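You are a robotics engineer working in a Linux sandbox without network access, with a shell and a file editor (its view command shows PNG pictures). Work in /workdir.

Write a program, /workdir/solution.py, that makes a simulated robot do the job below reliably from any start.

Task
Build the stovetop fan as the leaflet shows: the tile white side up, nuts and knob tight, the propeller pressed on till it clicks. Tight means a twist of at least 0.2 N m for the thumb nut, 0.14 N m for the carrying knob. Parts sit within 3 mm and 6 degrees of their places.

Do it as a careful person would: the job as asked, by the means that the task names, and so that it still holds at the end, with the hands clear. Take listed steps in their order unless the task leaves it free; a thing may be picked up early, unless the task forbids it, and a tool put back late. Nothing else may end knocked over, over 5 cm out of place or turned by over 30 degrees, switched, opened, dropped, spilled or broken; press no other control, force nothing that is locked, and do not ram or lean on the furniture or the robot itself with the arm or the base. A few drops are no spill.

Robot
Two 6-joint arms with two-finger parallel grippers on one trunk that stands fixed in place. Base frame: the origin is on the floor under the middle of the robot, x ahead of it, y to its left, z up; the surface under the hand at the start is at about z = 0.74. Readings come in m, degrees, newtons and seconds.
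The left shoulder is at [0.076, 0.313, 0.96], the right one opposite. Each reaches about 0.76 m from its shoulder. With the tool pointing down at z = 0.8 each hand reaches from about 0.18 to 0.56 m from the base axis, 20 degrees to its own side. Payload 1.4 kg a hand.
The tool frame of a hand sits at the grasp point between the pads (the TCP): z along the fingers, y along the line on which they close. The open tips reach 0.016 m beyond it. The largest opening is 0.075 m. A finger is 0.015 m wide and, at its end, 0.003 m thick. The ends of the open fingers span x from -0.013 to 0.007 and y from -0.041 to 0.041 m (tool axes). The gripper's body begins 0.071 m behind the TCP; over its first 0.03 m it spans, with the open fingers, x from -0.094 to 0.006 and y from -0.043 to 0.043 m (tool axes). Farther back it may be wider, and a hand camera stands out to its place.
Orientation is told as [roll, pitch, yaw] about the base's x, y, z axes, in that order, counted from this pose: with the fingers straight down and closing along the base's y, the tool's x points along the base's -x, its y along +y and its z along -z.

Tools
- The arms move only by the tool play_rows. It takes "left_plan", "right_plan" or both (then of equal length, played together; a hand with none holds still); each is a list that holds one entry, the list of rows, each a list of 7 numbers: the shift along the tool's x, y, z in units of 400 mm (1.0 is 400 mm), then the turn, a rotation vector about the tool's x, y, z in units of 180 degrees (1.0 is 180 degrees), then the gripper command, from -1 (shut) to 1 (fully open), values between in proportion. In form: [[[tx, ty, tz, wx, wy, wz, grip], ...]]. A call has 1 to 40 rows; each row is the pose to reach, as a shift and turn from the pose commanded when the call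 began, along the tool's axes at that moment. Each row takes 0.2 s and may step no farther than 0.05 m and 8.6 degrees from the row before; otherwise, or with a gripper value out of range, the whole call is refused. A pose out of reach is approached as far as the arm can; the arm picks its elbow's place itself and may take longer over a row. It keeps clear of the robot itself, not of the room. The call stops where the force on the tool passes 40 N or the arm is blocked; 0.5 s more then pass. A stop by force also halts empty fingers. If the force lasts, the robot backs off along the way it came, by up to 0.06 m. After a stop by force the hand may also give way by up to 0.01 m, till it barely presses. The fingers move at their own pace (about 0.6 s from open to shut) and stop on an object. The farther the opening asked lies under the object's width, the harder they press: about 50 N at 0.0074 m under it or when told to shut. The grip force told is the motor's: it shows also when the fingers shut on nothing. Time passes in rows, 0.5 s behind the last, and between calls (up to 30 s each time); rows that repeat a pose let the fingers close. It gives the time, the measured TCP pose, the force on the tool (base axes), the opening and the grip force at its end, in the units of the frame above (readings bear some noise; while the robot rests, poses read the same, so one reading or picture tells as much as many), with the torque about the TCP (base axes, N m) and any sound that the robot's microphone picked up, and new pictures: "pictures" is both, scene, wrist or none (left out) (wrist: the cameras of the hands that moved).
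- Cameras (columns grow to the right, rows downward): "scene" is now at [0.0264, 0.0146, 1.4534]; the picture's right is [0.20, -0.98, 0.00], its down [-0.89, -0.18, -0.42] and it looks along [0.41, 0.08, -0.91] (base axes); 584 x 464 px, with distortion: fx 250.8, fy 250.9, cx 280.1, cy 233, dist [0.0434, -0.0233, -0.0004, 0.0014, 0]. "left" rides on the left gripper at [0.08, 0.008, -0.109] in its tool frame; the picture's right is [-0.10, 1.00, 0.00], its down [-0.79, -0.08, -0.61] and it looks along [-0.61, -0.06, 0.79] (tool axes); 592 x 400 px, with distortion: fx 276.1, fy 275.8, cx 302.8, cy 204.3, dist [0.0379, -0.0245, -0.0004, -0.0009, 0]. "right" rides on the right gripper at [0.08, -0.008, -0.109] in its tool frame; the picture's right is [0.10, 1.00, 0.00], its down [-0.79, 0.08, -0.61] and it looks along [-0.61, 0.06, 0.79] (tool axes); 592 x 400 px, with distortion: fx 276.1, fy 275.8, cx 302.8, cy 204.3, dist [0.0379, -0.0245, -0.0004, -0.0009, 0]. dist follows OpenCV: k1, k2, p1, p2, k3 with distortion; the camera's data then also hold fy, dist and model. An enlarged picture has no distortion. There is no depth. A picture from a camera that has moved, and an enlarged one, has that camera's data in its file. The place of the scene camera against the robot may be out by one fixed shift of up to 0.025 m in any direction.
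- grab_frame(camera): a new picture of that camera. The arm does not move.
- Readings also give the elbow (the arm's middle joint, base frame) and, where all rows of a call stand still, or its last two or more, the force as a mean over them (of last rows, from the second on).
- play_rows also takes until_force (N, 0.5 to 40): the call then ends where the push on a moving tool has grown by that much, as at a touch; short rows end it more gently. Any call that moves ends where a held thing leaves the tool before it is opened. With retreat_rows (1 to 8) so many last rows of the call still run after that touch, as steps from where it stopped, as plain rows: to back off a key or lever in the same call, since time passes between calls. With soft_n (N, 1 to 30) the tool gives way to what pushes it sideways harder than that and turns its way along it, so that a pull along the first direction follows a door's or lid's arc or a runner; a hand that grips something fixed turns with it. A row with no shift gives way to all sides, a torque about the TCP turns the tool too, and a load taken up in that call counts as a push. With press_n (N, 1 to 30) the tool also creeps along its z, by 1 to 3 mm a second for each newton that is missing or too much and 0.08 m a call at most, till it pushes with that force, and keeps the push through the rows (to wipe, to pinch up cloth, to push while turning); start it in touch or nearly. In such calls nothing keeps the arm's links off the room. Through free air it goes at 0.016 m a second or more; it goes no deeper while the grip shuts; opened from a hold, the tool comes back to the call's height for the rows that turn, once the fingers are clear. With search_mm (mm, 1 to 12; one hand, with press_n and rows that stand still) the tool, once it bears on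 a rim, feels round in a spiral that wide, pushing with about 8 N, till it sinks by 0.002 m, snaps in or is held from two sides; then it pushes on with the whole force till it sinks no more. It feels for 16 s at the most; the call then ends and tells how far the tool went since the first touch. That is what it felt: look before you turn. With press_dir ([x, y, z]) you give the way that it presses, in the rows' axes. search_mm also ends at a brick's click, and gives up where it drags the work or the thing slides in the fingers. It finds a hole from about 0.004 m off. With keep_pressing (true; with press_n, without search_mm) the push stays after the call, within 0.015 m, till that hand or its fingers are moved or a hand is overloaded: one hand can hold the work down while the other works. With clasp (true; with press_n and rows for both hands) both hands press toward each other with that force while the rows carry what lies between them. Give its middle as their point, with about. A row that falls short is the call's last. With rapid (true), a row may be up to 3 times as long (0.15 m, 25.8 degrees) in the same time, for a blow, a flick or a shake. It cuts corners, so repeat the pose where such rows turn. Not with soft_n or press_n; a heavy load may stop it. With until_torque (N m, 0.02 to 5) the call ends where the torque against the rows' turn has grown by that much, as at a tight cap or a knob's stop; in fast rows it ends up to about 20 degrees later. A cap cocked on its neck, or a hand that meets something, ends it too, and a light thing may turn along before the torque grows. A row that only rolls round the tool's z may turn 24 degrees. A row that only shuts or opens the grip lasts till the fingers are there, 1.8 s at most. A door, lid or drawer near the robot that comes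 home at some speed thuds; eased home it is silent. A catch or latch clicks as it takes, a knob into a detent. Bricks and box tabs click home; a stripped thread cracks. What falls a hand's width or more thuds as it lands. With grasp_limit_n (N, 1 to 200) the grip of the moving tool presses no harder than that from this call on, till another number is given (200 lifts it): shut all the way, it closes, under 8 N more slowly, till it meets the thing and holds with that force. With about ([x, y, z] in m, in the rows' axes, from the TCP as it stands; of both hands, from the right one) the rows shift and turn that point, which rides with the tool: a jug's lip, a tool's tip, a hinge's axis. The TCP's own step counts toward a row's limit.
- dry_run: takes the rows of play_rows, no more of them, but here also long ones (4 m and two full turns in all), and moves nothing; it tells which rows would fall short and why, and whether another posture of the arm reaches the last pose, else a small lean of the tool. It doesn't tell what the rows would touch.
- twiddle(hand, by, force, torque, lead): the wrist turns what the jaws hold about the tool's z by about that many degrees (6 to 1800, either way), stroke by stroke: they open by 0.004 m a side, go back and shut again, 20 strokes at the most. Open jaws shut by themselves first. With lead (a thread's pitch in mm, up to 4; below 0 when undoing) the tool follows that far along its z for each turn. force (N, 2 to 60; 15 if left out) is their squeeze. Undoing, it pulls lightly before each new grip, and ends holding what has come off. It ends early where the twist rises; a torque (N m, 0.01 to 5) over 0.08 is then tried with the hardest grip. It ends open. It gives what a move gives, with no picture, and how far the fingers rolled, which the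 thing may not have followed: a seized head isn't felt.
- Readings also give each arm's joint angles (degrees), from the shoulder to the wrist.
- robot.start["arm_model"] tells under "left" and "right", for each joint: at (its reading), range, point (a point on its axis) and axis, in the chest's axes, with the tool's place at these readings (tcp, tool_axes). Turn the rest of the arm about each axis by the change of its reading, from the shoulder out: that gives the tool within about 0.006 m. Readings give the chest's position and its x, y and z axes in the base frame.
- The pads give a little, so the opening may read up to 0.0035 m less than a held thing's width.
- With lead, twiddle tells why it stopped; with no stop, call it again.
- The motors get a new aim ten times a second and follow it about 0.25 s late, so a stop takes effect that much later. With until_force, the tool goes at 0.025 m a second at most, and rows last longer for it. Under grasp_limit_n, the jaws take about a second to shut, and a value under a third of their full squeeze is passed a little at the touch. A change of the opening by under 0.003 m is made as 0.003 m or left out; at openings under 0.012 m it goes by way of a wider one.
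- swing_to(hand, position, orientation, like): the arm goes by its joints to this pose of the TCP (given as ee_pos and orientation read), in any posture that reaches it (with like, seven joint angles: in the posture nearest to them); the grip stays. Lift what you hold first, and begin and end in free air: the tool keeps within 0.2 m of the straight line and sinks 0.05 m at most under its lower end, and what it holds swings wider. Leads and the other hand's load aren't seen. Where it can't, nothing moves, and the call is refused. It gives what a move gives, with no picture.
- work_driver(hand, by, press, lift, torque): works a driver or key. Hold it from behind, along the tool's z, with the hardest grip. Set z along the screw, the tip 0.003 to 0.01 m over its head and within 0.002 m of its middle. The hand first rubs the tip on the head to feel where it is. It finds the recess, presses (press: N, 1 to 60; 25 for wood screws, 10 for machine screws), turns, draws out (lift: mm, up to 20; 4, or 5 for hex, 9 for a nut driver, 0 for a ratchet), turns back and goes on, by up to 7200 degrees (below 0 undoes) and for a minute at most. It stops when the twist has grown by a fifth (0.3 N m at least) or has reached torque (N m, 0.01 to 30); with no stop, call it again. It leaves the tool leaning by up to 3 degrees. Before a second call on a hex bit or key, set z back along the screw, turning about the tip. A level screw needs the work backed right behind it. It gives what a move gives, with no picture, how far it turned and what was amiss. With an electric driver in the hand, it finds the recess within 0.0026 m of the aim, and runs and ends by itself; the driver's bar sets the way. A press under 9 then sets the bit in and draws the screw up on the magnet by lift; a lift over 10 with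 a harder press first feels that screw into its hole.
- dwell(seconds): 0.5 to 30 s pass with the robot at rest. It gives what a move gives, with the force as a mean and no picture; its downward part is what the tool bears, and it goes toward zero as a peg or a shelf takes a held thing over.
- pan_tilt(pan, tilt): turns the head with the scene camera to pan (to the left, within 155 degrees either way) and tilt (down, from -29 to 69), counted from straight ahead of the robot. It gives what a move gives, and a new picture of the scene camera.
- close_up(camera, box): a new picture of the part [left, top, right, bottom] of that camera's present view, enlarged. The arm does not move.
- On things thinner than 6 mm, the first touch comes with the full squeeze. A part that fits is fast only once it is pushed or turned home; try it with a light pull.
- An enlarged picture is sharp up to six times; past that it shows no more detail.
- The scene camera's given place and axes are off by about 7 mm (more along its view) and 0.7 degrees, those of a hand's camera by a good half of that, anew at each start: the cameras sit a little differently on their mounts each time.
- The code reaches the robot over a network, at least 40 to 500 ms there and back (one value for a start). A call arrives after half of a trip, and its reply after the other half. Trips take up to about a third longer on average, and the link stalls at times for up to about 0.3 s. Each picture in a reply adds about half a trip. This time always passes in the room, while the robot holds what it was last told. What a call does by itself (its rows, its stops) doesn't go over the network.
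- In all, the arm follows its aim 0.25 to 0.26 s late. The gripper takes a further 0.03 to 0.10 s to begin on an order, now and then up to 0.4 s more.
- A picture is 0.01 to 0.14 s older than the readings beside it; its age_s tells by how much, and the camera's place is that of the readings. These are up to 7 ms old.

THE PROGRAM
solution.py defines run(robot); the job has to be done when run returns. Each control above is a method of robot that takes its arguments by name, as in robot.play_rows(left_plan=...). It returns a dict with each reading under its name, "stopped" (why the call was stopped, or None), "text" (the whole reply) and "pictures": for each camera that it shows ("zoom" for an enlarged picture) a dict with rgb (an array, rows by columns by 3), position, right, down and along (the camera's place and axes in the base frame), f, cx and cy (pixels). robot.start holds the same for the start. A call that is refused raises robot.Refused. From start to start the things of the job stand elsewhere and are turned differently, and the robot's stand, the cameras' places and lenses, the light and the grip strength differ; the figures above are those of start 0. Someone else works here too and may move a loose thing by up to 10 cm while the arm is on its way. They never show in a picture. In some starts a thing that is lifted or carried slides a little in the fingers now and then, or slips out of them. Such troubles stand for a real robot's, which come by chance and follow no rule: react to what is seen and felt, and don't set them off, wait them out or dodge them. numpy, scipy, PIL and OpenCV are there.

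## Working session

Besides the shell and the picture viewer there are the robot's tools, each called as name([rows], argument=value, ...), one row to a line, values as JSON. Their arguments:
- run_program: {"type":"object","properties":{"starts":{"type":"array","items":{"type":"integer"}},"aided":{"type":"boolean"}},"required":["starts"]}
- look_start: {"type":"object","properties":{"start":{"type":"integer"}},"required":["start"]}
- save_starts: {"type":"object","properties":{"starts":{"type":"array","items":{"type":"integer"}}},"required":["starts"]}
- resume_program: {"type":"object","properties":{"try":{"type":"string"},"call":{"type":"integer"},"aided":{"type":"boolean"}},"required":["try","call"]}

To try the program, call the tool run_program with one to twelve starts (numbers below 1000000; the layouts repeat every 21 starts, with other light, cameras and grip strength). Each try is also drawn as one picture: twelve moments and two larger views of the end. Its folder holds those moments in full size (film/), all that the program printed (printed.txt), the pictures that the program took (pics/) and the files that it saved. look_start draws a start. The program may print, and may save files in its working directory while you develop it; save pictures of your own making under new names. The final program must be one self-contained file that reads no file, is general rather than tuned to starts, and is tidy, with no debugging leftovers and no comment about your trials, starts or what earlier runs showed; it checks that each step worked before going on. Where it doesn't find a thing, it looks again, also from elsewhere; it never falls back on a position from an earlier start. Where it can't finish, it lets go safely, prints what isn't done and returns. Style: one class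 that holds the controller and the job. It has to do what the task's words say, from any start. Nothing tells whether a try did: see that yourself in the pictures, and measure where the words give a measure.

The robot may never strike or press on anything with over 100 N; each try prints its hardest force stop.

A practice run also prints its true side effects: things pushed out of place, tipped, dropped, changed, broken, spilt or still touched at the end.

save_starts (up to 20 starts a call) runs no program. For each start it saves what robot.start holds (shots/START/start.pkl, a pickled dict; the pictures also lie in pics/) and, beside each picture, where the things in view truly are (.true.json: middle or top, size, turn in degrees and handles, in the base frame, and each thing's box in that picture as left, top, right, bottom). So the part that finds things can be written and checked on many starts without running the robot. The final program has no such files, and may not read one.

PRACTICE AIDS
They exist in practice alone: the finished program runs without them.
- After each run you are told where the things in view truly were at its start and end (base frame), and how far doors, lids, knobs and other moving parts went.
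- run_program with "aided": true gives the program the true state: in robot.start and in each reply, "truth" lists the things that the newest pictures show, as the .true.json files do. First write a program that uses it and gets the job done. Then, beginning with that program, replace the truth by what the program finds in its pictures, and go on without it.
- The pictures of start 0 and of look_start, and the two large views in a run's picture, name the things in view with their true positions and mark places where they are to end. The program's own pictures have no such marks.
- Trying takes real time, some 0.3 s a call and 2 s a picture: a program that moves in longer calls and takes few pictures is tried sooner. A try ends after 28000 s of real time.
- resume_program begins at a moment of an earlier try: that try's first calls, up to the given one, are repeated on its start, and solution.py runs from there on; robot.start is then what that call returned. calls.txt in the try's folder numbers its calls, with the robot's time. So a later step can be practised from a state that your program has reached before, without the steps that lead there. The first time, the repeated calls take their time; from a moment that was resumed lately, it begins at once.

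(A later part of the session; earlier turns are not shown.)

```bash
cd /workdir; cat src/a_geometry.py src/b_shapes.py src/c_parts.py
```

```text
"""Builds the stovetop fan. Lengths are in mm, angles in degrees, poses are 4 x 4 matrices."""
import itertools
from collections import namedtuple
from types import SimpleNamespace

import cv2
import numpy as np
from scipy.optimize import least_squares
from scipy.spatial import ConvexHull
from scipy.spatial.distance import cdist
from scipy.spatial.transform import Rotation

TABLE = 740.0
X, Y, Z = np.eye(3)


# ---------------------------------------------------------------- poses

def shift(x=0.0, y=0.0, z=0.0):
    pose = np.eye(4)
    pose[:3, 3] = x, y, z
    return pose


def turn(axis, degrees):
    return from_twist(np.r_[0, 0, 0, np.asarray(axis, float) * degrees])


def from_twist(twist):
    """The pose that a shift and a rotation vector stand for."""
    pose = shift(*twist[:3])
    pose[:3, :3] = cv2.Rodrigues(np.radians(twist[3:]))[0]
    return pose


def to_twist(pose):
    return np.r_[pose[:3, 3], Rotation.from_matrix(pose[:3, :3]).as_rotvec(degrees=True)]


def inv(pose):
    return np.linalg.inv(pose)


def apply(pose, points):
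    return np.asarray(points, float) @ pose[:3, :3].T + pose[:3, 3]


def unit(vectors):
    vectors = np.asarray(vectors, float)
    return vectors / (np.linalg.norm(vectors, axis=-1, keepdims=True) + 1e-12)


def wrap(degrees, period=360.0):
    return (degrees + period / 2) % period - period / 2


def heading(vector):
    return float(np.degrees(np.arctan2(vector[1], vector[0])))


def angle_between(a, b):
    return float(np.degrees(np.arccos(np.clip(unit(a) @ unit(b), -1, 1))))


def align(a, b):
    """The smallest rotation that takes direction a to direction b."""
    return turn(unit(np.cross(a, b)), angle_between(a, b))


def standing(x, y, yaw, z=TABLE):
    return shift(x, y, z) @ turn(Z, yaw)


def upright(pose, z=None):
    """The pose without its tilt."""
    return standing(*pose[:2, 3], heading(pose[:3, 0]), pose[2, 3] if z is None else z)


def resting(pose):
    """The pose of a part that stands on the table, if it is about that low, or else level."""
    return upright(pose, TABLE if pose[2, 3] < TABLE + 12 else None)


def blend(a, b, share):
    """The pose that lies the given share of the way from a to b."""
    return a @ from_twist(to_twist(inv(a) @ b) * share)
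# ---------------------------------------------------------------- shapes
# A shape holds convex solids (as planes, for what hides what) and points on its edges. Each edge
# point has a tangent, the normals of its two faces, a weight, the share of that weight which is
# left when both faces show, and a colour cue: the weights on log R, G and B whose sum is greater
# inside the outline than outside.

ANY, DARK, LIGHT, WARM = (0, 0, 0), (-.3, -.4, -.3), (1, -.3, -.3), (1, -.5, -.5)
EDGE_FIELDS = ("point", "tangent", "face1", "face2", "crease", "weight", "cue")


def circle(radius, x=0.0, y=0.0):
    angles = np.radians(np.arange(0, 360, 4))
    return np.c_[x + radius * np.cos(angles), y + radius * np.sin(angles)]


def rectangle(x0, x1, y0, y1):
    return np.array([[x0, y0], [x1, y0], [x1, y1], [x0, y1]], float)


def rounded(corners, radius):
    """A convex counter-clockwise outline with its corners rounded off."""
    corners, points = np.asarray(corners, float), []
    for before, corner, after in zip(np.roll(corners, 1, 0), corners, np.roll(corners, -1, 0)):
        a, b = unit(corner - before), unit(after - corner)
        bend = np.radians(wrap(heading(b) - heading(a)))
        centre = corner - a * radius * np.tan(bend / 2) + radius * np.array([-a[1], a[0]])
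        angles = np.radians(heading(a) - 90) + np.linspace(0, bend, 7)
        points += list(centre + radius * np.c_[np.cos(angles), np.sin(angles)])
    return np.array(points)


def edge_points(point, tangent, face1, face2, weight, cue, crease=.4):
    count = len(point)
    values = (point, tangent, face1, face2, crease, weight, cue)
    widths = (3, 3, 3, 3, 0, 0, 3)
    shape = {name: np.broadcast_to(np.asarray(value, float), (count, 3) if width else (count,))
             for name, value, width in zip(EDGE_FIELDS, values, widths)}
    return dict(shape, solids=[])


NOTHING = edge_points(np.zeros((0, 3)), X, X, X, 0, ANY)


def outline_sides(outline):
    sides = np.roll(outline, -1, 0) - outline
    along = np.c_[unit(sides), np.zeros(len(sides))]
    return np.linalg.norm(sides, axis=1), along, np.cross(along, Z)


def rim(outline, z, step, weight=1.0, cue=ANY, up=1, hole=False, crease=.4):
    """The edge where an outline's wall meets a flat face that looks up or down."""
    lengths, along, outward = outline_sides(outline)
    ends = np.cumsum(lengths)
    count = max(6, int(ends[-1] / step + .37))
    way = (np.arange(count) + .5) * ends[-1] / count
    k = np.searchsorted(ends, way)
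    point = np.c_[outline[k], np.full(count, z)] + along[k] * (way - ends[k] + lengths[k])[:, None]
    return edge_points(point, along[k], up * Z, outward[k] * (-1 if hole else 1), weight, cue, crease)


def solid(outline, z0, z1):
    """A convex prism that hides things but has no edges to look for."""
    coarse = outline[::max(1, len(outline) // 14)]
    outward = outline_sides(coarse)[2]
    planes = np.c_[outward, -np.sum(outward[:, :2] * coarse, 1)]
    return dict(NOTHING, solids=[np.r_[planes, [[0, 0, 1, -z1], [0, 0, -1, z0]]]])


def prism(outline, z0, z1, step, top=1.0, bottom=1.0, sides=1.0, cue=ANY):
    """A convex prism; top, bottom and sides tell how much these edges count."""
    parts = [solid(outline, z0, z1)]
    if top:
        parts.append(rim(outline, z1, step, top, cue))
    if bottom:
        parts.append(rim(outline, z0, step, bottom, cue, up=-1))
    if sides:
        outward = outline_sides(outline)[2]
        count = max(1, int((z1 - z0) / step + .37))
        heights = z0 + (np.arange(count) + .5) * (z1 - z0) / count
        k = np.repeat(np.arange(len(outline)), count)
        face1, face2 = outward[k - 1], outward[k]
        parts.append(edge_points(np.c_[outline[k], np.tile(heights, len(outline))], Z, face1, face2,
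                                 sides, cue, crease=.4 * (np.sum(face1 * face2, 1) < .85)))
    return union(*parts)


def lathe(profile, step, cue):
    """A turned shape from its profile: radius, height, and how much that edge counts as an outline and
    as a crease. The profile runs from the underside outward and up."""
    profile, ring = np.array(profile, float), circle(1)
    out = np.c_[ring, np.zeros(len(ring))]
    slopes = unit(np.diff(np.r_[[[0, profile[0, 1]]], profile[:, :2], [[0, profile[-1, 1]]]], axis=0))
    faces = [out * up - Z * outward for outward, up in slopes]
    parts = []
    for (radius, z, weight, crease), below, above in zip(profile, faces, faces[1:]):
        k = np.linspace(0, len(ring), min(len(ring), int(6.3 * radius / step)), endpoint=False).astype(int)
        if weight:
            parts.append(edge_points(out[k] * radius + Z * z, np.cross(Z, out[k]), below[k], above[k], weight, cue, crease))
    for a, b in zip(profile, profile[1:]):
        if abs(a[0] - b[0]) < .01:
            parts.append(prism(circle(a[0]), a[1], b[1], step, 0, 0, min(a[2], b[2]), cue))
        elif b[1] - a[1] > .3:
            parts.append(hull(np.r_[out[::6] * a[0] + Z * a[1], out[::6] * b[0] + Z * b[1]]))
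    return union(*parts)


def hull(corners):
    """The convex solid round some corners."""
    return dict(NOTHING, solids=[np.unique(ConvexHull(corners).equations.round(6), axis=0)])


def rounded_box(halves, radius, step, cue):
    parts = []
    for k in range(3):
        a, b, c = np.roll(halves, -k)
        edges = prism(rounded(rectangle(-a, a, -b, b), radius), radius - c, c - radius, step, 0, 0, cue=cue)
        parts.append(moved(edges, turn(unit([1, 1, 1]), 120 * k)))
    return union(*parts)


def union(*shapes):
    merged = {name: np.concatenate([shape[name] for shape in shapes]) for name in EDGE_FIELDS}
    return dict(merged, solids=[planes for shape in shapes for planes in shape["solids"]])


def moved(shape, pose):
    turned = {name: shape[name] @ pose[:3, :3].T for name in ("tangent", "face1", "face2")}
    return dict(shape, **turned, point=apply(pose, shape["point"]),
                solids=[planes @ inv(pose) for planes in shape["solids"]])


def hidden(points, eye, solids, margin):
    """Which points lie behind one of the solids, each grown by the margin."""
    result = np.zeros(len(points), bool)
    for planes in solids:
        start = points @ planes[:, :3].T + planes[:, 3] - margin
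        rate = (eye - points) @ planes[:, :3].T
        crossing = -start / np.where(np.abs(rate) < 1e-9, 1e-9, rate)
        enter = np.where(rate < 0, crossing, 0).max(1)
        leave = np.where(rate >= 0, crossing, 1).min(1)
        result |= np.maximum(enter, 0) < np.minimum(leave, 1)
    return result
# ---------------------------------------------------------------- the parts
# Each part's origin is on its underside; the front of the fan is -y.

def square(half):
    return rectangle(-half, half, -half, half)


def foot_shape():
    base = rounded([(64.9, 49.8), (-64.9, 49.8), (-64.9, -30.2), (-40, -86.9), (40, -86.9), (64.9, -30.2)], 13.7)
    ring = union(rim(circle(23.1), 7.7, 2, .6, up=-1), rim(circle(23.1), 11.9, 2, .6, crease=1),
                 rim(circle(20.5), 12.6, 2, .6, hole=True, crease=1))
    return union(prism(base, 0, 7.3, 3, cue=DARK), solid(rectangle(-24, 24, -15, 15), 8, 66),
                 solid(rectangle(-38, 38, -15, 15), 8, 16), solid(rectangle(-36, 36, -15, 15), 56, 66),
                 prism(rectangle(-74.7, 74.7, -25.6, 25.6), 66.3, 73.4, 2.5, cue=DARK),
                 *[prism(circle(3, x), 73.4, 102, 1.5, top=0, bottom=0, cue=LIGHT) for x in (-60, 60)],
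                 rim(square(23.7), 76, 3, .3), rim(square(23.7), 73.4, 3, .3, up=-1), rim(square(20.7), 76, 3, .3, hole=True),
                 moved(ring, shift(y=-58)))


def block_shape():
    fins = [rim(rectangle(x - 1.2, x + 1.2, -25.9, 25.9), 87.7, 3, .5) for x in np.linspace(-22.7, 22.7, 7)]
    lips = [prism(rectangle(x - 3.8, x + 3.8, -32.7, -29.8), 39.5, 67.6, 2, bottom=0, cue=DARK) for x in (-19.4, 19.4)]
    walls = [solid(rectangle(x - 2, x + 2, -29.9, -25.9), 39.5, 65.6) for x in (-21.4, 21.4)]
    return union(prism(rectangle(-75, 75, -26, 26), 0, 6.4, 2.5, bottom=.3, sides=.3),
                 *[rim(circle(3.5, x), 6.4, 1.2, hole=True) for x in (-60, 60)],
                 prism(rectangle(-23.9, 23.9, -25.9, 25.9), 6.4, 87.4, 3, top=0, bottom=0, sides=.4), *fins,
                 prism(rectangle(-23.8, 23.8, -9, 9), 87.7, 91.4, 2, bottom=0, sides=0),
                 prism(circle(2.9), 91.4, 100, 1.5, top=0, bottom=0, sides=.4), *lips, *walls,
                 prism(rectangle(-23.4, 23.4, -32.6, -25.9), 36, 39.5, 2, cue=DARK))


def pocket_evidence(block, pose, picture, blockers):
    """Above zero if the picture shows the block's pocket where this pose has it, below zero if it does not."""
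    pose = fit_pose(block, pose, [picture], leeway([3, 3, 3, 1, 1, 2]), blockers, 1.5)[0]
    edges = visible_edges(block, pose, picture, blockers)
    edges["offset"], edges["merit"] = edge_candidates(picture, edges, 4)
    trust = match_edges(edges, edges["pixel"], np.hypot(.6, .15 * edges["scale"]))[1]
    telling = (edges["point"][:, 1] < -26.5) & (np.abs(block["tangent"][edges["index"], 2]) < .5)
    return (trust - .37) @ (edges["weight"] * telling)


def motor_shape():
    shaft = union(prism(circle(1.9), 29, 42.7, 1, top=.3, bottom=0, sides=.3), rim(circle(5), 29, 1, .5))
    return union(prism(rectangle(-18.9, 18.9, -3, 0), .5, 29.5, 1.2, top=.6, bottom=0, sides=.15),
                 moved(rounded_box([14.8, 12, 15], 2.5, 1.2, WARM), shift(0, -15, 15)),
                 moved(shaft, shift(z=15) @ turn(X, 90)))


def propeller_shape():
    side = np.c_[[10, 25, 40, 52, 64, 74, 78, 79.2], [5.5, 10.8, 16.5, 19.2, 17.9, 15.5, 10.1, 5]]
    blade = prism(np.r_[side * [1, -1], side[::-1]], -.5, .5, 3, sides=0, cue=WARM)
    blade = moved(dict(blade, crease=0 * blade["crease"]), shift(z=7.4) @ turn(X, 17.6))
    return union(*[moved(blade, turn(Z, angle)) for angle in (0, 90, 180, 270)],
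                 prism(circle(10.4), 0, 25.5, 1, top=0, bottom=.3, cue=DARK),
                 rim(circle(10.4), 25.5, 1, cue=DARK, crease=0), rim(circle(6.5), 29.3, 1, .5, cue=DARK, crease=0))


def kind(shape, colour, spread, size, middle, period, width, grip, floor, azimuths=range(0, 360, 15), pad=(0, 0, 11)):
    """A kind of part. It shows as a patch of that colour and size round its middle, and looks the
    same after a turn by its period (0: any turn). It is that wide where it is gripped, with the
    tool's point pad at its point grip, the finger tips above its floor, from one of the azimuths."""
    return SimpleNamespace(shape=shape, colour=colour, spread=spread, size=size, middle=np.array(middle, float),
                           period=period, width=width, grip=grip, floor=floor, azimuths=azimuths, pad=np.array(pad),
                           opening=min(75, width + 30))


WHITE, BRASS = (.29, -.03, .5), (.52, .6, -.05)
KINDS = {
    "foot": kind(foot_shape(), (.33, -.04, -.85), (.15, .12, .3), 110, (0, -8, 40), 360,
                 51.4, (0, 0, 70), 50, (0, 180), (-4, 0, 3)),
    "propeller": kind(propeller_shape(), BRASS, (.15, .2, .45), 150, (0, 0, 8), 90, 20.8, (0, 0, 21), 13),
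    "block": kind(block_shape(), (.36, .07, .05), (.15, .15, .3), 100, (0, 0, 35), 360,
                  49.8, (0, 0, 79), 70, (0, 90, 180, 270), (-2, 0, 7)),
    "motor": kind(motor_shape(), (1.07, .08, -.5), (.25, .15, .4), 34, (0, -14, 20), 360,
                  30, (0, -18, 15), 4, (90,), (0, 0, 10)),
    "tile": kind(union(prism(square(20.1), 9.5, 10.2, 1.5, bottom=0, sides=0, cue=LIGHT),
                       prism(square(19.8), 0.3, 6.6, 1.5, top=0, cue=WARM), solid(square(19), 6, 9.5)),
                 WHITE, (.15, .12, .25), 40, (0, 0, 9), 90, 40, (0, 0, 7), 4.5, (0, 90, 180, 270)),
    "thermometer": kind(union(lathe([(18.5, 0, .7, 0), (19, 1, 1, .5), (19, 12.7, 1, .7), (17.6, 14.25, 1, .7)], 1.5, WARM),
                              rim(circle(16.3), 14.5, 1.2, 1.5, cue=LIGHT, crease=.7)),
                        WHITE, (.18, .18, .25), 34, (0, 0, 14), 0, 38, (0, 0, 9), 3.7),
    "knob": kind(union(prism(circle(9), 0, 13.5, 1, top=0, cue=WARM), prism(circle(14.9), 13.5, 25.1, 1, cue=WARM)),
                 (.5, .25, .15), (.13, .13, .3), 32, (0, 0, 21), 0, 30, (0, 0, 18), 12),
    "spacer": kind(union(prism(circle(10.95), .3, 9.5, .9, cue=WARM), rim(circle(3.45), 9.5, .9, hole=True)),
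                   (.78, .43, -.2), (.13, .15, .3), 22, (0, 0, 7), 0, 22, (0, 0, 7), 2),
    "nut": kind(union(prism(circle(13.35), 4, 12.9, 1, cue=WARM), rim(circle(3.1), 14, .7, hole=True)),
                BRASS, (.2, .27, .45), 27, (0, 0, 11), 0, 26.7, (0, 0, 8), 3, range(0, 360, 10)),
}


Way = namedtuple("Way", "side azimuth tilt")    # a way to grip a part


def grasp(kind, way):
    """The tool's pose in a part's frame when it grips the part."""
    pose = shift(*kind.grip) @ pointing(way.azimuth, way.tilt) @ shift(*-kind.pad)
    return shift(z=max(0, kind.floor - apply(pose, [7, 0, 16])[2])) @ pose


def centred(in_hand, hold):
    """A part's pose in the hand once the pads have drawn it to their middle and square to them."""
    return from_twist(to_twist(in_hand @ hold) * [1, 0, 1, 0, 1, 0]) @ inv(hold)


def backed(tool):
    """The pose from which the tool comes to a grip."""
    return shift(z=20) @ tool @ shift(z=-20)
```

```bash
cd /workdir; cat src/d_vision.py src/e_arms.py src/f_gripper.py
```

```text
# ---------------------------------------------------------------- seeing

def camera_pose(raw):
    pose = shift(*np.asarray(raw["position"]) * 1000)
    pose[:3, :3] = Rotation.from_matrix(np.array([raw["right"], raw["down"], raw["along"]], float).T).as_matrix()
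    return pose


def make_picture(raw):
    """A picture without distortion, with its camera's pose."""
    rgb, f = np.ascontiguousarray(raw["rgb"]), raw["f"]
    if "dist" in raw:
        lens = np.array([[f, 0, raw["cx"]], [0, raw["fy"], raw["cy"]], [0, 0, 1]])
        ideal = np.array([[f, 0, raw["cx"]], [0, f, raw["cy"]], [0, 0, 1]])
        maps = cv2.initUndistortRectifyMap(lens, np.asarray(raw["dist"], float), None, ideal,
                                           rgb.shape[1::-1], cv2.CV_32FC1)
        rgb = cv2.remap(rgb, *maps, cv2.INTER_CUBIC, borderMode=cv2.BORDER_REPLICATE)
    return {"image": cv2.GaussianBlur(rgb.astype(np.float32), (0, 0), .8), "pose": camera_pose(raw), "f": f,
            "centre": np.array([raw["cx"], raw["cy"]]), "size": np.array(rgb.shape[1::-1])}


def project(picture, points):
    local = apply(inv(picture["pose"]), points)
    depth = np.maximum(local[..., 2], 1.0)
    return picture["centre"] + picture["f"] * local[..., :2] / depth[..., None], depth


def sight_line(picture, pixel):
    local = np.r_[(np.asarray(pixel) - picture["centre"]) / picture["f"], 1]
    return unit(picture["pose"][:3, :3] @ local)


def visible_edges(shape, pose, picture, blockers=()):
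    """The shape's edge points that the picture should show, with their outward image normals."""
    eye = apply(inv(pose), picture["pose"][:3, 3])
    view = unit(eye - shape["point"])
    facing1, facing2 = np.sum(view * shape["face1"], 1), np.sum(view * shape["face2"], 1)
    outline = (facing1 > 0) != (facing2 > 0)
    k = np.flatnonzero(outline | ((facing1 > 0) & (shape["crease"] > 0)))
    world = apply(pose, shape["point"][k])
    pixel, depth = project(picture, world)
    keep = (depth > 20) & np.all((pixel > 3) & (pixel < picture["size"] - 4), 1)
    keep[keep] = ~hidden(shape["point"][k[keep]], eye, shape["solids"], -.2)
    keep[keep] = ~hidden(world[keep], picture["pose"][:3, 3], blockers, 1.0)
    k, world, pixel, depth = k[keep], world[keep], pixel[keep], depth[keep]
    along = project(picture, world + .1 * shape["tangent"][k] @ pose[:3, :3].T)[0] - pixel
    normal = unit(along[:, ::-1] * [1, -1])
    out = np.where(outline[k, None], shape["face1"][k] + shape["face2"][k], shape["face2"][k])
    outward = project(picture, world + .1 * out @ pose[:3, :3].T)[0] - pixel
    normal *= np.where(np.sum(normal * outward, 1) < 0, -1, 1)[:, None]
    foreshortening = np.minimum(1, np.linalg.norm(along, axis=1) * depth / (.1 * picture["f"]))
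    weight = shape["weight"][k] * foreshortening * np.where(outline[k], 1, shape["crease"][k])
    return {"index": k, "point": shape["point"][k], "pixel": pixel, "normal": normal,
            "scale": picture["f"] / depth, "weight": weight, "outline": outline[k],
            "cue": shape["cue"][k] * outline[k, None]}


def edge_candidates(picture, edges, reach):
    """The strongest colour steps within reach (pixels) across each edge point: offsets and merits."""
    offsets = np.arange(-int(reach) - 2, int(reach) + 3, dtype=float)
    normal, profile = edges["normal"], 0
    for aside in (-3, -1.5, 0, 1.5, 3):
        spots = (edges["pixel"] + aside * normal[:, ::-1] * [1, -1])[:, None] + offsets[:, None] * normal[:, None]
        profile = profile + cv2.remap(picture["image"], spots.astype(np.float32), None, cv2.INTER_LINEAR,
                                      borderMode=cv2.BORDER_REPLICATE) / 5
    step = np.linalg.norm(profile[:, 2:] - profile[:, :-2], axis=2)
    logs = np.log(profile + 12)
    against = np.einsum("nkc,nc->nk", logs[:, 2:] - logs[:, :-2], edges["cue"])[:, 1:-1] > .004
    left, middle, right = step[:, :-2], step[:, 1:-1], step[:, 2:]
    contrast = middle / (profile[:, 2:-2].mean(2) + 40)
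    merit = contrast ** 2 / (contrast ** 2 + .07 ** 2) * (1 + np.minimum(contrast, 1)) / 2
    merit *= (middle >= left) & (middle > right) & ~against
    where = offsets[2:-2] + np.clip(.5 * (right - left) / np.maximum(2 * middle - left - right, 1e-6), -.5, .5)
    best = np.argsort(-merit, 1)[:, :4]
    return np.take_along_axis(where, best, 1), np.take_along_axis(merit, best, 1)


def match_edges(edges, pixel, spread):
    """How far across each edge its likely candidate lies, and how sure that is."""
    gaps = edges["offset"] - np.sum((pixel - edges["pixel"]) * edges["normal"], 1)[:, None]
    odds = edges["merit"] ** 1.5 * np.exp(-.5 * (gaps / spread[:, None]) ** 2)
    total = odds.sum(1)
    return np.sum(odds * gaps, 1) / (total + 1e-12), total / (total + .06)


def edge_jacobian(picture, pose, edges):
    """How the edge points move across their edges (pixels) with a twist of the pose."""
    to_camera = inv(picture["pose"]) @ pose
    local = apply(to_camera, edges["point"])
    normal = edges["normal"]
    pull = np.c_[normal, -np.sum(normal * local[:, :2], 1) / local[:, 2]] * (picture["f"] / local[:, 2:])
    pull = pull @ to_camera[:3, :3]
    return np.c_[pull, np.cross(edges["point"], pull) * np.pi / 180]


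def leeway(spreads, frame=np.eye(4)):
    """The stiffness that holds a fit at its expected pose: the spreads tell how far a frame that
    rides on the shape may shift and turn along its own axes."""
    axes = frame[:3, :3].T
    lever = axes @ np.cross(np.eye(3), frame[:3, 3]).T * np.pi / 180
    scaled = np.block([[axes, lever], [np.zeros((3, 3)), axes]]) / np.asarray(spreads, float)[:, None]
    return scaled.T @ scaled


def fit_pose(shape, pose, pictures, stiffness, blockers=(), reach=3.0, expected=None):
    """Draws the shape's edges onto those in the pictures. Gives the pose and the share of edges found."""
    expected = pose if expected is None else expected
    quality = 0.0
    for spread in (reach / 2, reach / 4, reach / 8, 0, 0):
        seen = []
        for picture in pictures:
            edges = visible_edges(shape, pose, picture, blockers)
            if len(edges["index"]) >= 6:
                edges["spread"] = np.hypot(.6, max(spread, .15) * edges["scale"])
                edges["offset"], edges["merit"] = edge_candidates(picture, edges, 2 + 2.2 * edges["spread"].max())
                seen.append((picture, edges))
        if not seen:
            return pose, 0.0
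        for _ in range(4):
            matrix, vector = stiffness.copy(), stiffness @ to_twist(inv(pose) @ expected)
            found = total = 0.0
            for picture, edges in seen:
                gap, trust = match_edges(edges, project(picture, apply(pose, edges["point"]))[0], edges["spread"])
                jacobian = edge_jacobian(picture, pose, edges)
                weight = .4 * trust * edges["weight"] / edges["spread"] ** 2
                matrix += jacobian.T @ (jacobian * weight[:, None])
                vector += jacobian.T @ (gap * weight)
                found += trust @ edges["weight"]
                total += edges["weight"].sum()
            pose = pose @ from_twist(np.linalg.solve(matrix, vector))
            quality = found / (total + 3)
    return pose, quality


def slide_scores(shape, pose, picture, blockers, reach):
    """How well the shape's edges meet the picture's for shifts across the view of up to reach."""
    edges = visible_edges(shape, pose, picture, blockers)
    if len(edges["index"]) < 6:
        return []
    keep = np.unique(np.linspace(0, len(edges["index"]) - 1, 160).astype(int))
    edges = {name: value[keep] for name, value in edges.items()}
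    scale = np.median(edges["scale"])
    stride = int(np.clip(round(reach * scale / 14), 2, 6))
    if ("slopes", stride) not in picture:
        logs = np.log(cv2.GaussianBlur(picture["image"], (0, 0), .55 * stride) + 25) * stride ** .7
        picture["slopes", stride] = np.stack([np.gradient(logs, axis=1), np.gradient(logs, axis=0)], 2)
    count = int(reach * scale / stride) + 1
    line = np.arange(-count, count + 1) * stride
    spots = np.rint(edges["pixel"]).astype(int)
    columns = np.clip(spots[:, 0, None, None] + line[None, None, :], 0, picture["size"][0] - 1)
    rows = np.clip(spots[:, 1, None, None] + line[None, :, None], 0, picture["size"][1] - 1)
    slopes = picture["slopes", stride][rows, columns]
    normal = edges["normal"].astype(np.float32)[:, None, None, :, None]
    across = (slopes * normal).sum(3)
    along = (slopes * normal[:, :, :, ::-1] * np.float32([[1], [-1]])).sum(3)
    strength = np.maximum(0, np.linalg.norm(across, axis=3) - 1.5 * np.linalg.norm(along, axis=3))
    strength *= np.einsum("nrcj,nj->nrc", across, edges["cue"]) < .003
    scores = np.tensordot(edges["weight"], strength / (strength + .05), 1) / (edges["weight"].sum() + 3)
    peaks = np.argwhere(scores >= cv2.dilate(scores, np.ones((3, 3))))
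    peaks = sorted(peaks, key=lambda peak: -scores[tuple(peak)])[:3]
    axes = picture["pose"][:3, :2]
    return [(scores[r, c], shift(*axes @ line[[c, r]] / scale) @ pose) for r, c in peaks]


def search_pose(shape, guesses, pictures, stiffness, blockers=(), reach=10.0, tries=4, level=None):
    """Finds the shape near one of the guessed poses: gives its pose and the share of edges found.
    With a level, the shape is expected at that height."""
    starts = [start for guess in guesses for start in slide_scores(shape, guess, pictures[0], blockers, reach)]
    starts.sort(key=lambda start: -start[0])
    fits = []
    for _, pose in starts[:tries]:
        if level is not None:
            ray = pose[:3, 3] - pictures[0]["pose"][:3, 3]
            pose = shift(*ray * (level - pose[2, 3]) / min(ray[2], -1)) @ pose
        fits.append(fit_pose(shape, pose, pictures, stiffness, blockers))
    return max(fits, key=lambda fit: fit[1], default=(guesses[0], 0.0))


# ---------------------------------------------------------------- the table seen from above

MAP_CORNER = np.array([880, 640])
MAP_POINTS = np.dstack([*(MAP_CORNER[:, None, None] - np.mgrid[:680, :1280]), np.full((680, 1280), TABLE + 10)])


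def table_map(pictures):
    """The pictures as one map, a pixel a millimetre, of red over green, green over blue and
    brightness, each counted from the table's colour."""
    colours = np.zeros(MAP_POINTS.shape, np.float32)
    for picture in pictures:
        pixels = project(picture, MAP_POINTS)[0].astype(np.float32)
        inside = np.all((pixels > 1) & (pixels < picture["size"] - 2), 2)
        colours[inside] = cv2.remap(picture["image"], pixels, None, cv2.INTER_LINEAR)[inside]
    logs = np.log(colours + 10)
    logs -= np.median(logs[200:, 200:-200], (0, 1))
    return np.dstack([logs[..., 0] - logs[..., 1], logs[..., 1] - logs[..., 2], logs[..., 1]])


def largest_patch(mask):
    """The convex outline, in pixels, of a mask's largest patch."""
    outlines = cv2.findContours(mask.astype(np.uint8), cv2.RETR_EXTERNAL, cv2.CHAIN_APPROX_SIMPLE)[0]
    return cv2.convexHull(max(outlines, key=cv2.contourArea))[:, 0] if outlines else np.zeros((1, 2), np.int32)


def colour_spots(chart, allowed, colour, spread, size, count):
    """The points of the map round which a patch of that size best shows the colour."""
    likeness = np.exp(-.5 * np.sum(((chart - colour) / spread) ** 2, 2)) * allowed * (chart[..., 0] > .12)
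    score = cv2.GaussianBlur(likeness.astype(np.float32), (0, 0), size / 3)
    spots = []
    for _ in range(count):
        row, column = np.unravel_index(np.argmax(score), score.shape)
        if score[row, column] > .04:
            spots.append((MAP_POINTS[row, column], score[row, column]))
        cv2.circle(score, (int(column), int(row)), int(size), 0, -1)
    return spots


def map_pixels(points, eye):
    """Where points show on the map that is made from pictures taken at the eye."""
    rays = points - eye
    flat = eye[:2] + rays[:, :2] * ((TABLE + 10 - eye[2]) / rays[:, 2:])
    return np.rint(MAP_CORNER - flat)[:, ::-1].astype(np.int32)
# ---------------------------------------------------------------- the arms

SIDES = {"left": 1, "right": -1}
LOWEST = np.array([-145, -85, 5, -84, 6, -112])
HIGHEST = np.array([170, 115, 170, 84, 174, 112])
PLAY = np.array([.43, 1.45, .9, .78, .78, .78])    # how far each joint trails its command, by friction
SCATTER = np.array([.09, .3, .13, .13, .09, .1])    # how far from the intended angle it then stops
STIFFNESS = np.radians([80, 80, 80, 10, 10, 10])    # N m for each degree that a joint is short of its command
DOWN = turn(Y, 180)
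OPEN = 75.0


def shoulder(side):
    return np.array([60, 300 * SIDES[side], 960.0])


def links(side, q):
    """The poses of upper arm, forearm, wrist, hand and tool at these joint angles."""
    sign = SIDES[side]
    upper = shift(*shoulder(side)) @ turn(Z, -sign * q[0]) @ shift(20) @ turn(Y, q[1])
    fore = upper @ shift(z=264) @ turn(Y, q[2] - 90)
    wrist = fore @ shift(245, 0, 60) @ turn(Y, q[3])
    hand = wrist @ shift(74) @ turn(Z, sign * (q[4] - 90))
    return upper, fore, wrist, hand, hand @ turn(X, -sign * q[5]) @ turn(Y, 90) @ shift(44, 0, 166.3)


def forward(side, q):
    return links(side, q)[-1]


def inverse(side, tool):
    """The joint angles for a pose of the tool; a pose too far away gives a straight elbow."""
    sign = SIDES[side]
    hand = apply(tool, [-44, 0, -166.3]) - shoulder(side)
    axes = turn(Z, -heading(hand)) @ tool
    pitch = heading([axes[0, 2], -axes[2, 2]])
    swing = np.degrees(np.arcsin(np.clip(axes[1, 2], -1, 1)))
    roll = heading((turn(Z, -swing) @ turn(Y, -pitch) @ axes)[1:3, 1])
    out = np.hypot(*hand[:2]) - 20 - 74 * np.cos(np.radians(pitch))
    up = hand[2] + 74 * np.sin(np.radians(pitch))
    upper, fore = 264, np.hypot(245, 60)
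    bend = np.arccos(np.clip((out ** 2 + up ** 2 - upper ** 2 - fore ** 2) / (2 * upper * fore), -1, 1))
    lean = heading([up, out]) - heading([upper + fore * np.cos(bend), fore * np.sin(bend)])
    elbow = np.degrees(bend) + heading([245, 60])
    return np.array([-sign * heading(hand), lean, elbow, pitch - lean - elbow + 90, 90 + sign * swing, -sign * roll])


def joint_margin(q):
    """How many degrees the joints are from their limits, a stretched elbow included."""
    return min(np.min(q - LOWEST), np.min(HIGHEST - q), q[2] - 24)


def within_limits(q):
    return np.clip(q, np.maximum(LOWEST, [-180, -180, 18, -180, 0, -180]), HIGHEST)


def pointing(azimuth, tilt, lean=0.0):
    """A tool that points down, tilted toward the azimuth, with its camera on the other side."""
    return turn(Z, azimuth) @ turn(Y, -tilt) @ turn(X, lean) @ DOWN


def read_pose(reply, side):
    pose = shift(*np.asarray(reply[side + "_ee_pos"]) * 1000)
    pose[:3, :3] = Rotation.from_euler("xyz", reply[side + "_orientation"], degrees=True).as_matrix()
    return pose @ DOWN


def jacobian(side, q, point):
    """How a point of the tool shifts and turns along the tool's axes for a degree of each joint."""
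    back = inv(forward(side, q) @ shift(*point))
    return np.array([to_twist(back @ forward(side, q + step / 10) @ shift(*point)) * 10 for step in np.eye(6)]).T
# ---------------------------------------------------------------- the gripper

FINGER = np.array([[16, -4.3, 2.8], [-11.2, -28.7, 7.6], [-30, -45.6, 15.4], [-40, -60, 19.7],
                   [-47, -90, 22.5], [-58, -90, 25]])    # along the tool's z: the far edge's x, the thickness
FLAT = 7.0    # the x of the fingers' flat side, which faces the camera
TIP = np.array([FLAT, 0, 16])
BODY = np.array([[-44, 0, -115, 54], [-44, 0, -160, 46], [30, 0, -125, 18], [55, 0, -122, 18], [85, 0, -115, 24],
                 *[[x, y, -80, 12] for x in (-88, -66, -44, -22, 0) for y in (-37, -12, 12, 37)]], float)


def both_fingers(shape, opening):
    one = moved(shape, shift(y=opening / 2))
    return union(one, moved(one, np.diag([1.0, -1, 1, 1])))


def finger_outline(opening):
    """The edges of the fingers that the hand's own camera sees."""
    def line(a, b, face1, face2, count, weight=1):
        return edge_points(np.linspace(a, b, count + 2)[1:-1], unit(np.subtract(b, a)), face1, face2, weight, DARK)

    tip, heel = (FLAT, 0, 16), (-4.3, 0, 16)
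    outer = [(FLAT, 2.8, 16), (FLAT, 7.6, -11.2), (FLAT, 21.7, -45)]
    inner = [heel, (-18.4, .1, 0), (-45.6, 2, -30)]
    return both_fingers(union(line(tip, outer[0], X, Z, 3, 4), line(tip, heel, -Y, Z, 5),
                              *[line(a, b, X, Y, 18) for a, b in zip(outer, outer[1:])],
                              *[line(a, b, -Y, -X, 16) for a, b in zip(inner, inner[1:])]), opening)


FINGER_SOLIDS = union(*[hull([(x, y, z) for z, far, thick in FINGER[k:k + 2] for x in (far, FLAT) for y in (0, thick)])
                        for k in range(len(FINGER) - 1)])


def gripper_shape(opening):
    return union(both_fingers(FINGER_SOLIDS, opening), solid(rectangle(-94, 6, -43, 43), -200, -71),
                 solid(rectangle(6, 100, -20, 20), -135, -112))


def finger_points():
    points = []
    for z in np.linspace(16, -58, 12):
        far, thick = (np.interp(-z, -FINGER[:, 0], FINGER[:, k]) for k in (1, 2))
        points += [(x, y, z, 0) for x in np.linspace(far, FLAT, int((FLAT - far) / 12) + 2) for y in (0, thick)]
    return np.array(points)


FINGER_POINTS = finger_points()


def gripper_balls(opening):
    """Balls (x, y, z, radius) that stand for the gripper where room is checked."""
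    finger = FINGER_POINTS + [0, opening / 2, 0, 0]
    return np.r_[finger, finger * [1, -1, 1, 1], BODY]


def part_balls(shape, pose):
    points = apply(pose, shape["point"][::max(1, len(shape["point"]) // 150)])
    return np.c_[points, np.zeros(len(points))]


def arm_balls(side, q, tool_balls):
    """The balls of the forearm, the wrist and the tool in the base frame."""
    _, fore, wrist, hand, tool = links(side, q)
    centres = [*apply(fore, [[x, 0, 60] for x in (90, 140, 190)]), wrist[:3, 3], hand[:3, 3]]
    return np.r_[np.c_[centres, np.full(5, 45)], np.c_[apply(tool, tool_balls[:, :3]), tool_balls[:, 3]]]


def pack(solids):
    """The solids' planes in one array, with the row at which each solid begins."""
    return np.concatenate(solids), np.cumsum([0] + [len(planes) for planes in solids[:-1]])


def clearance(balls, packed):
    planes, starts = packed
    distances = np.maximum.reduceat(planes[:, :3] @ balls[:, :3].T + planes[:, 3:], starts)
    return float(np.min(distances - balls[:, 3]))


def gap(balls, others):
    return float(np.min(cdist(balls[:, :3], others[:, :3]) - balls[:, 3:] - others[:, 3]))


TABLE_TOP = np.array([[0, 0, 1, -TABLE]])
TRUNK = union(solid(rectangle(-90, 176, -460, 460), TABLE, 864), solid(circle(25, -40), TABLE, 1600),
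              *[solid(circle(55, *shoulder(side)[:2]), TABLE, 990) for side in SIDES])


def leaflet_solids(outline):
    """The room that the leaflet takes, from its outline on the map: it leans back from its near edge."""
    corners = [(x + back, y, TABLE + up) for x, y in outline for back, up in ((0, 0), (50, 350))]
    return hull(np.array(corners))["solids"]
```

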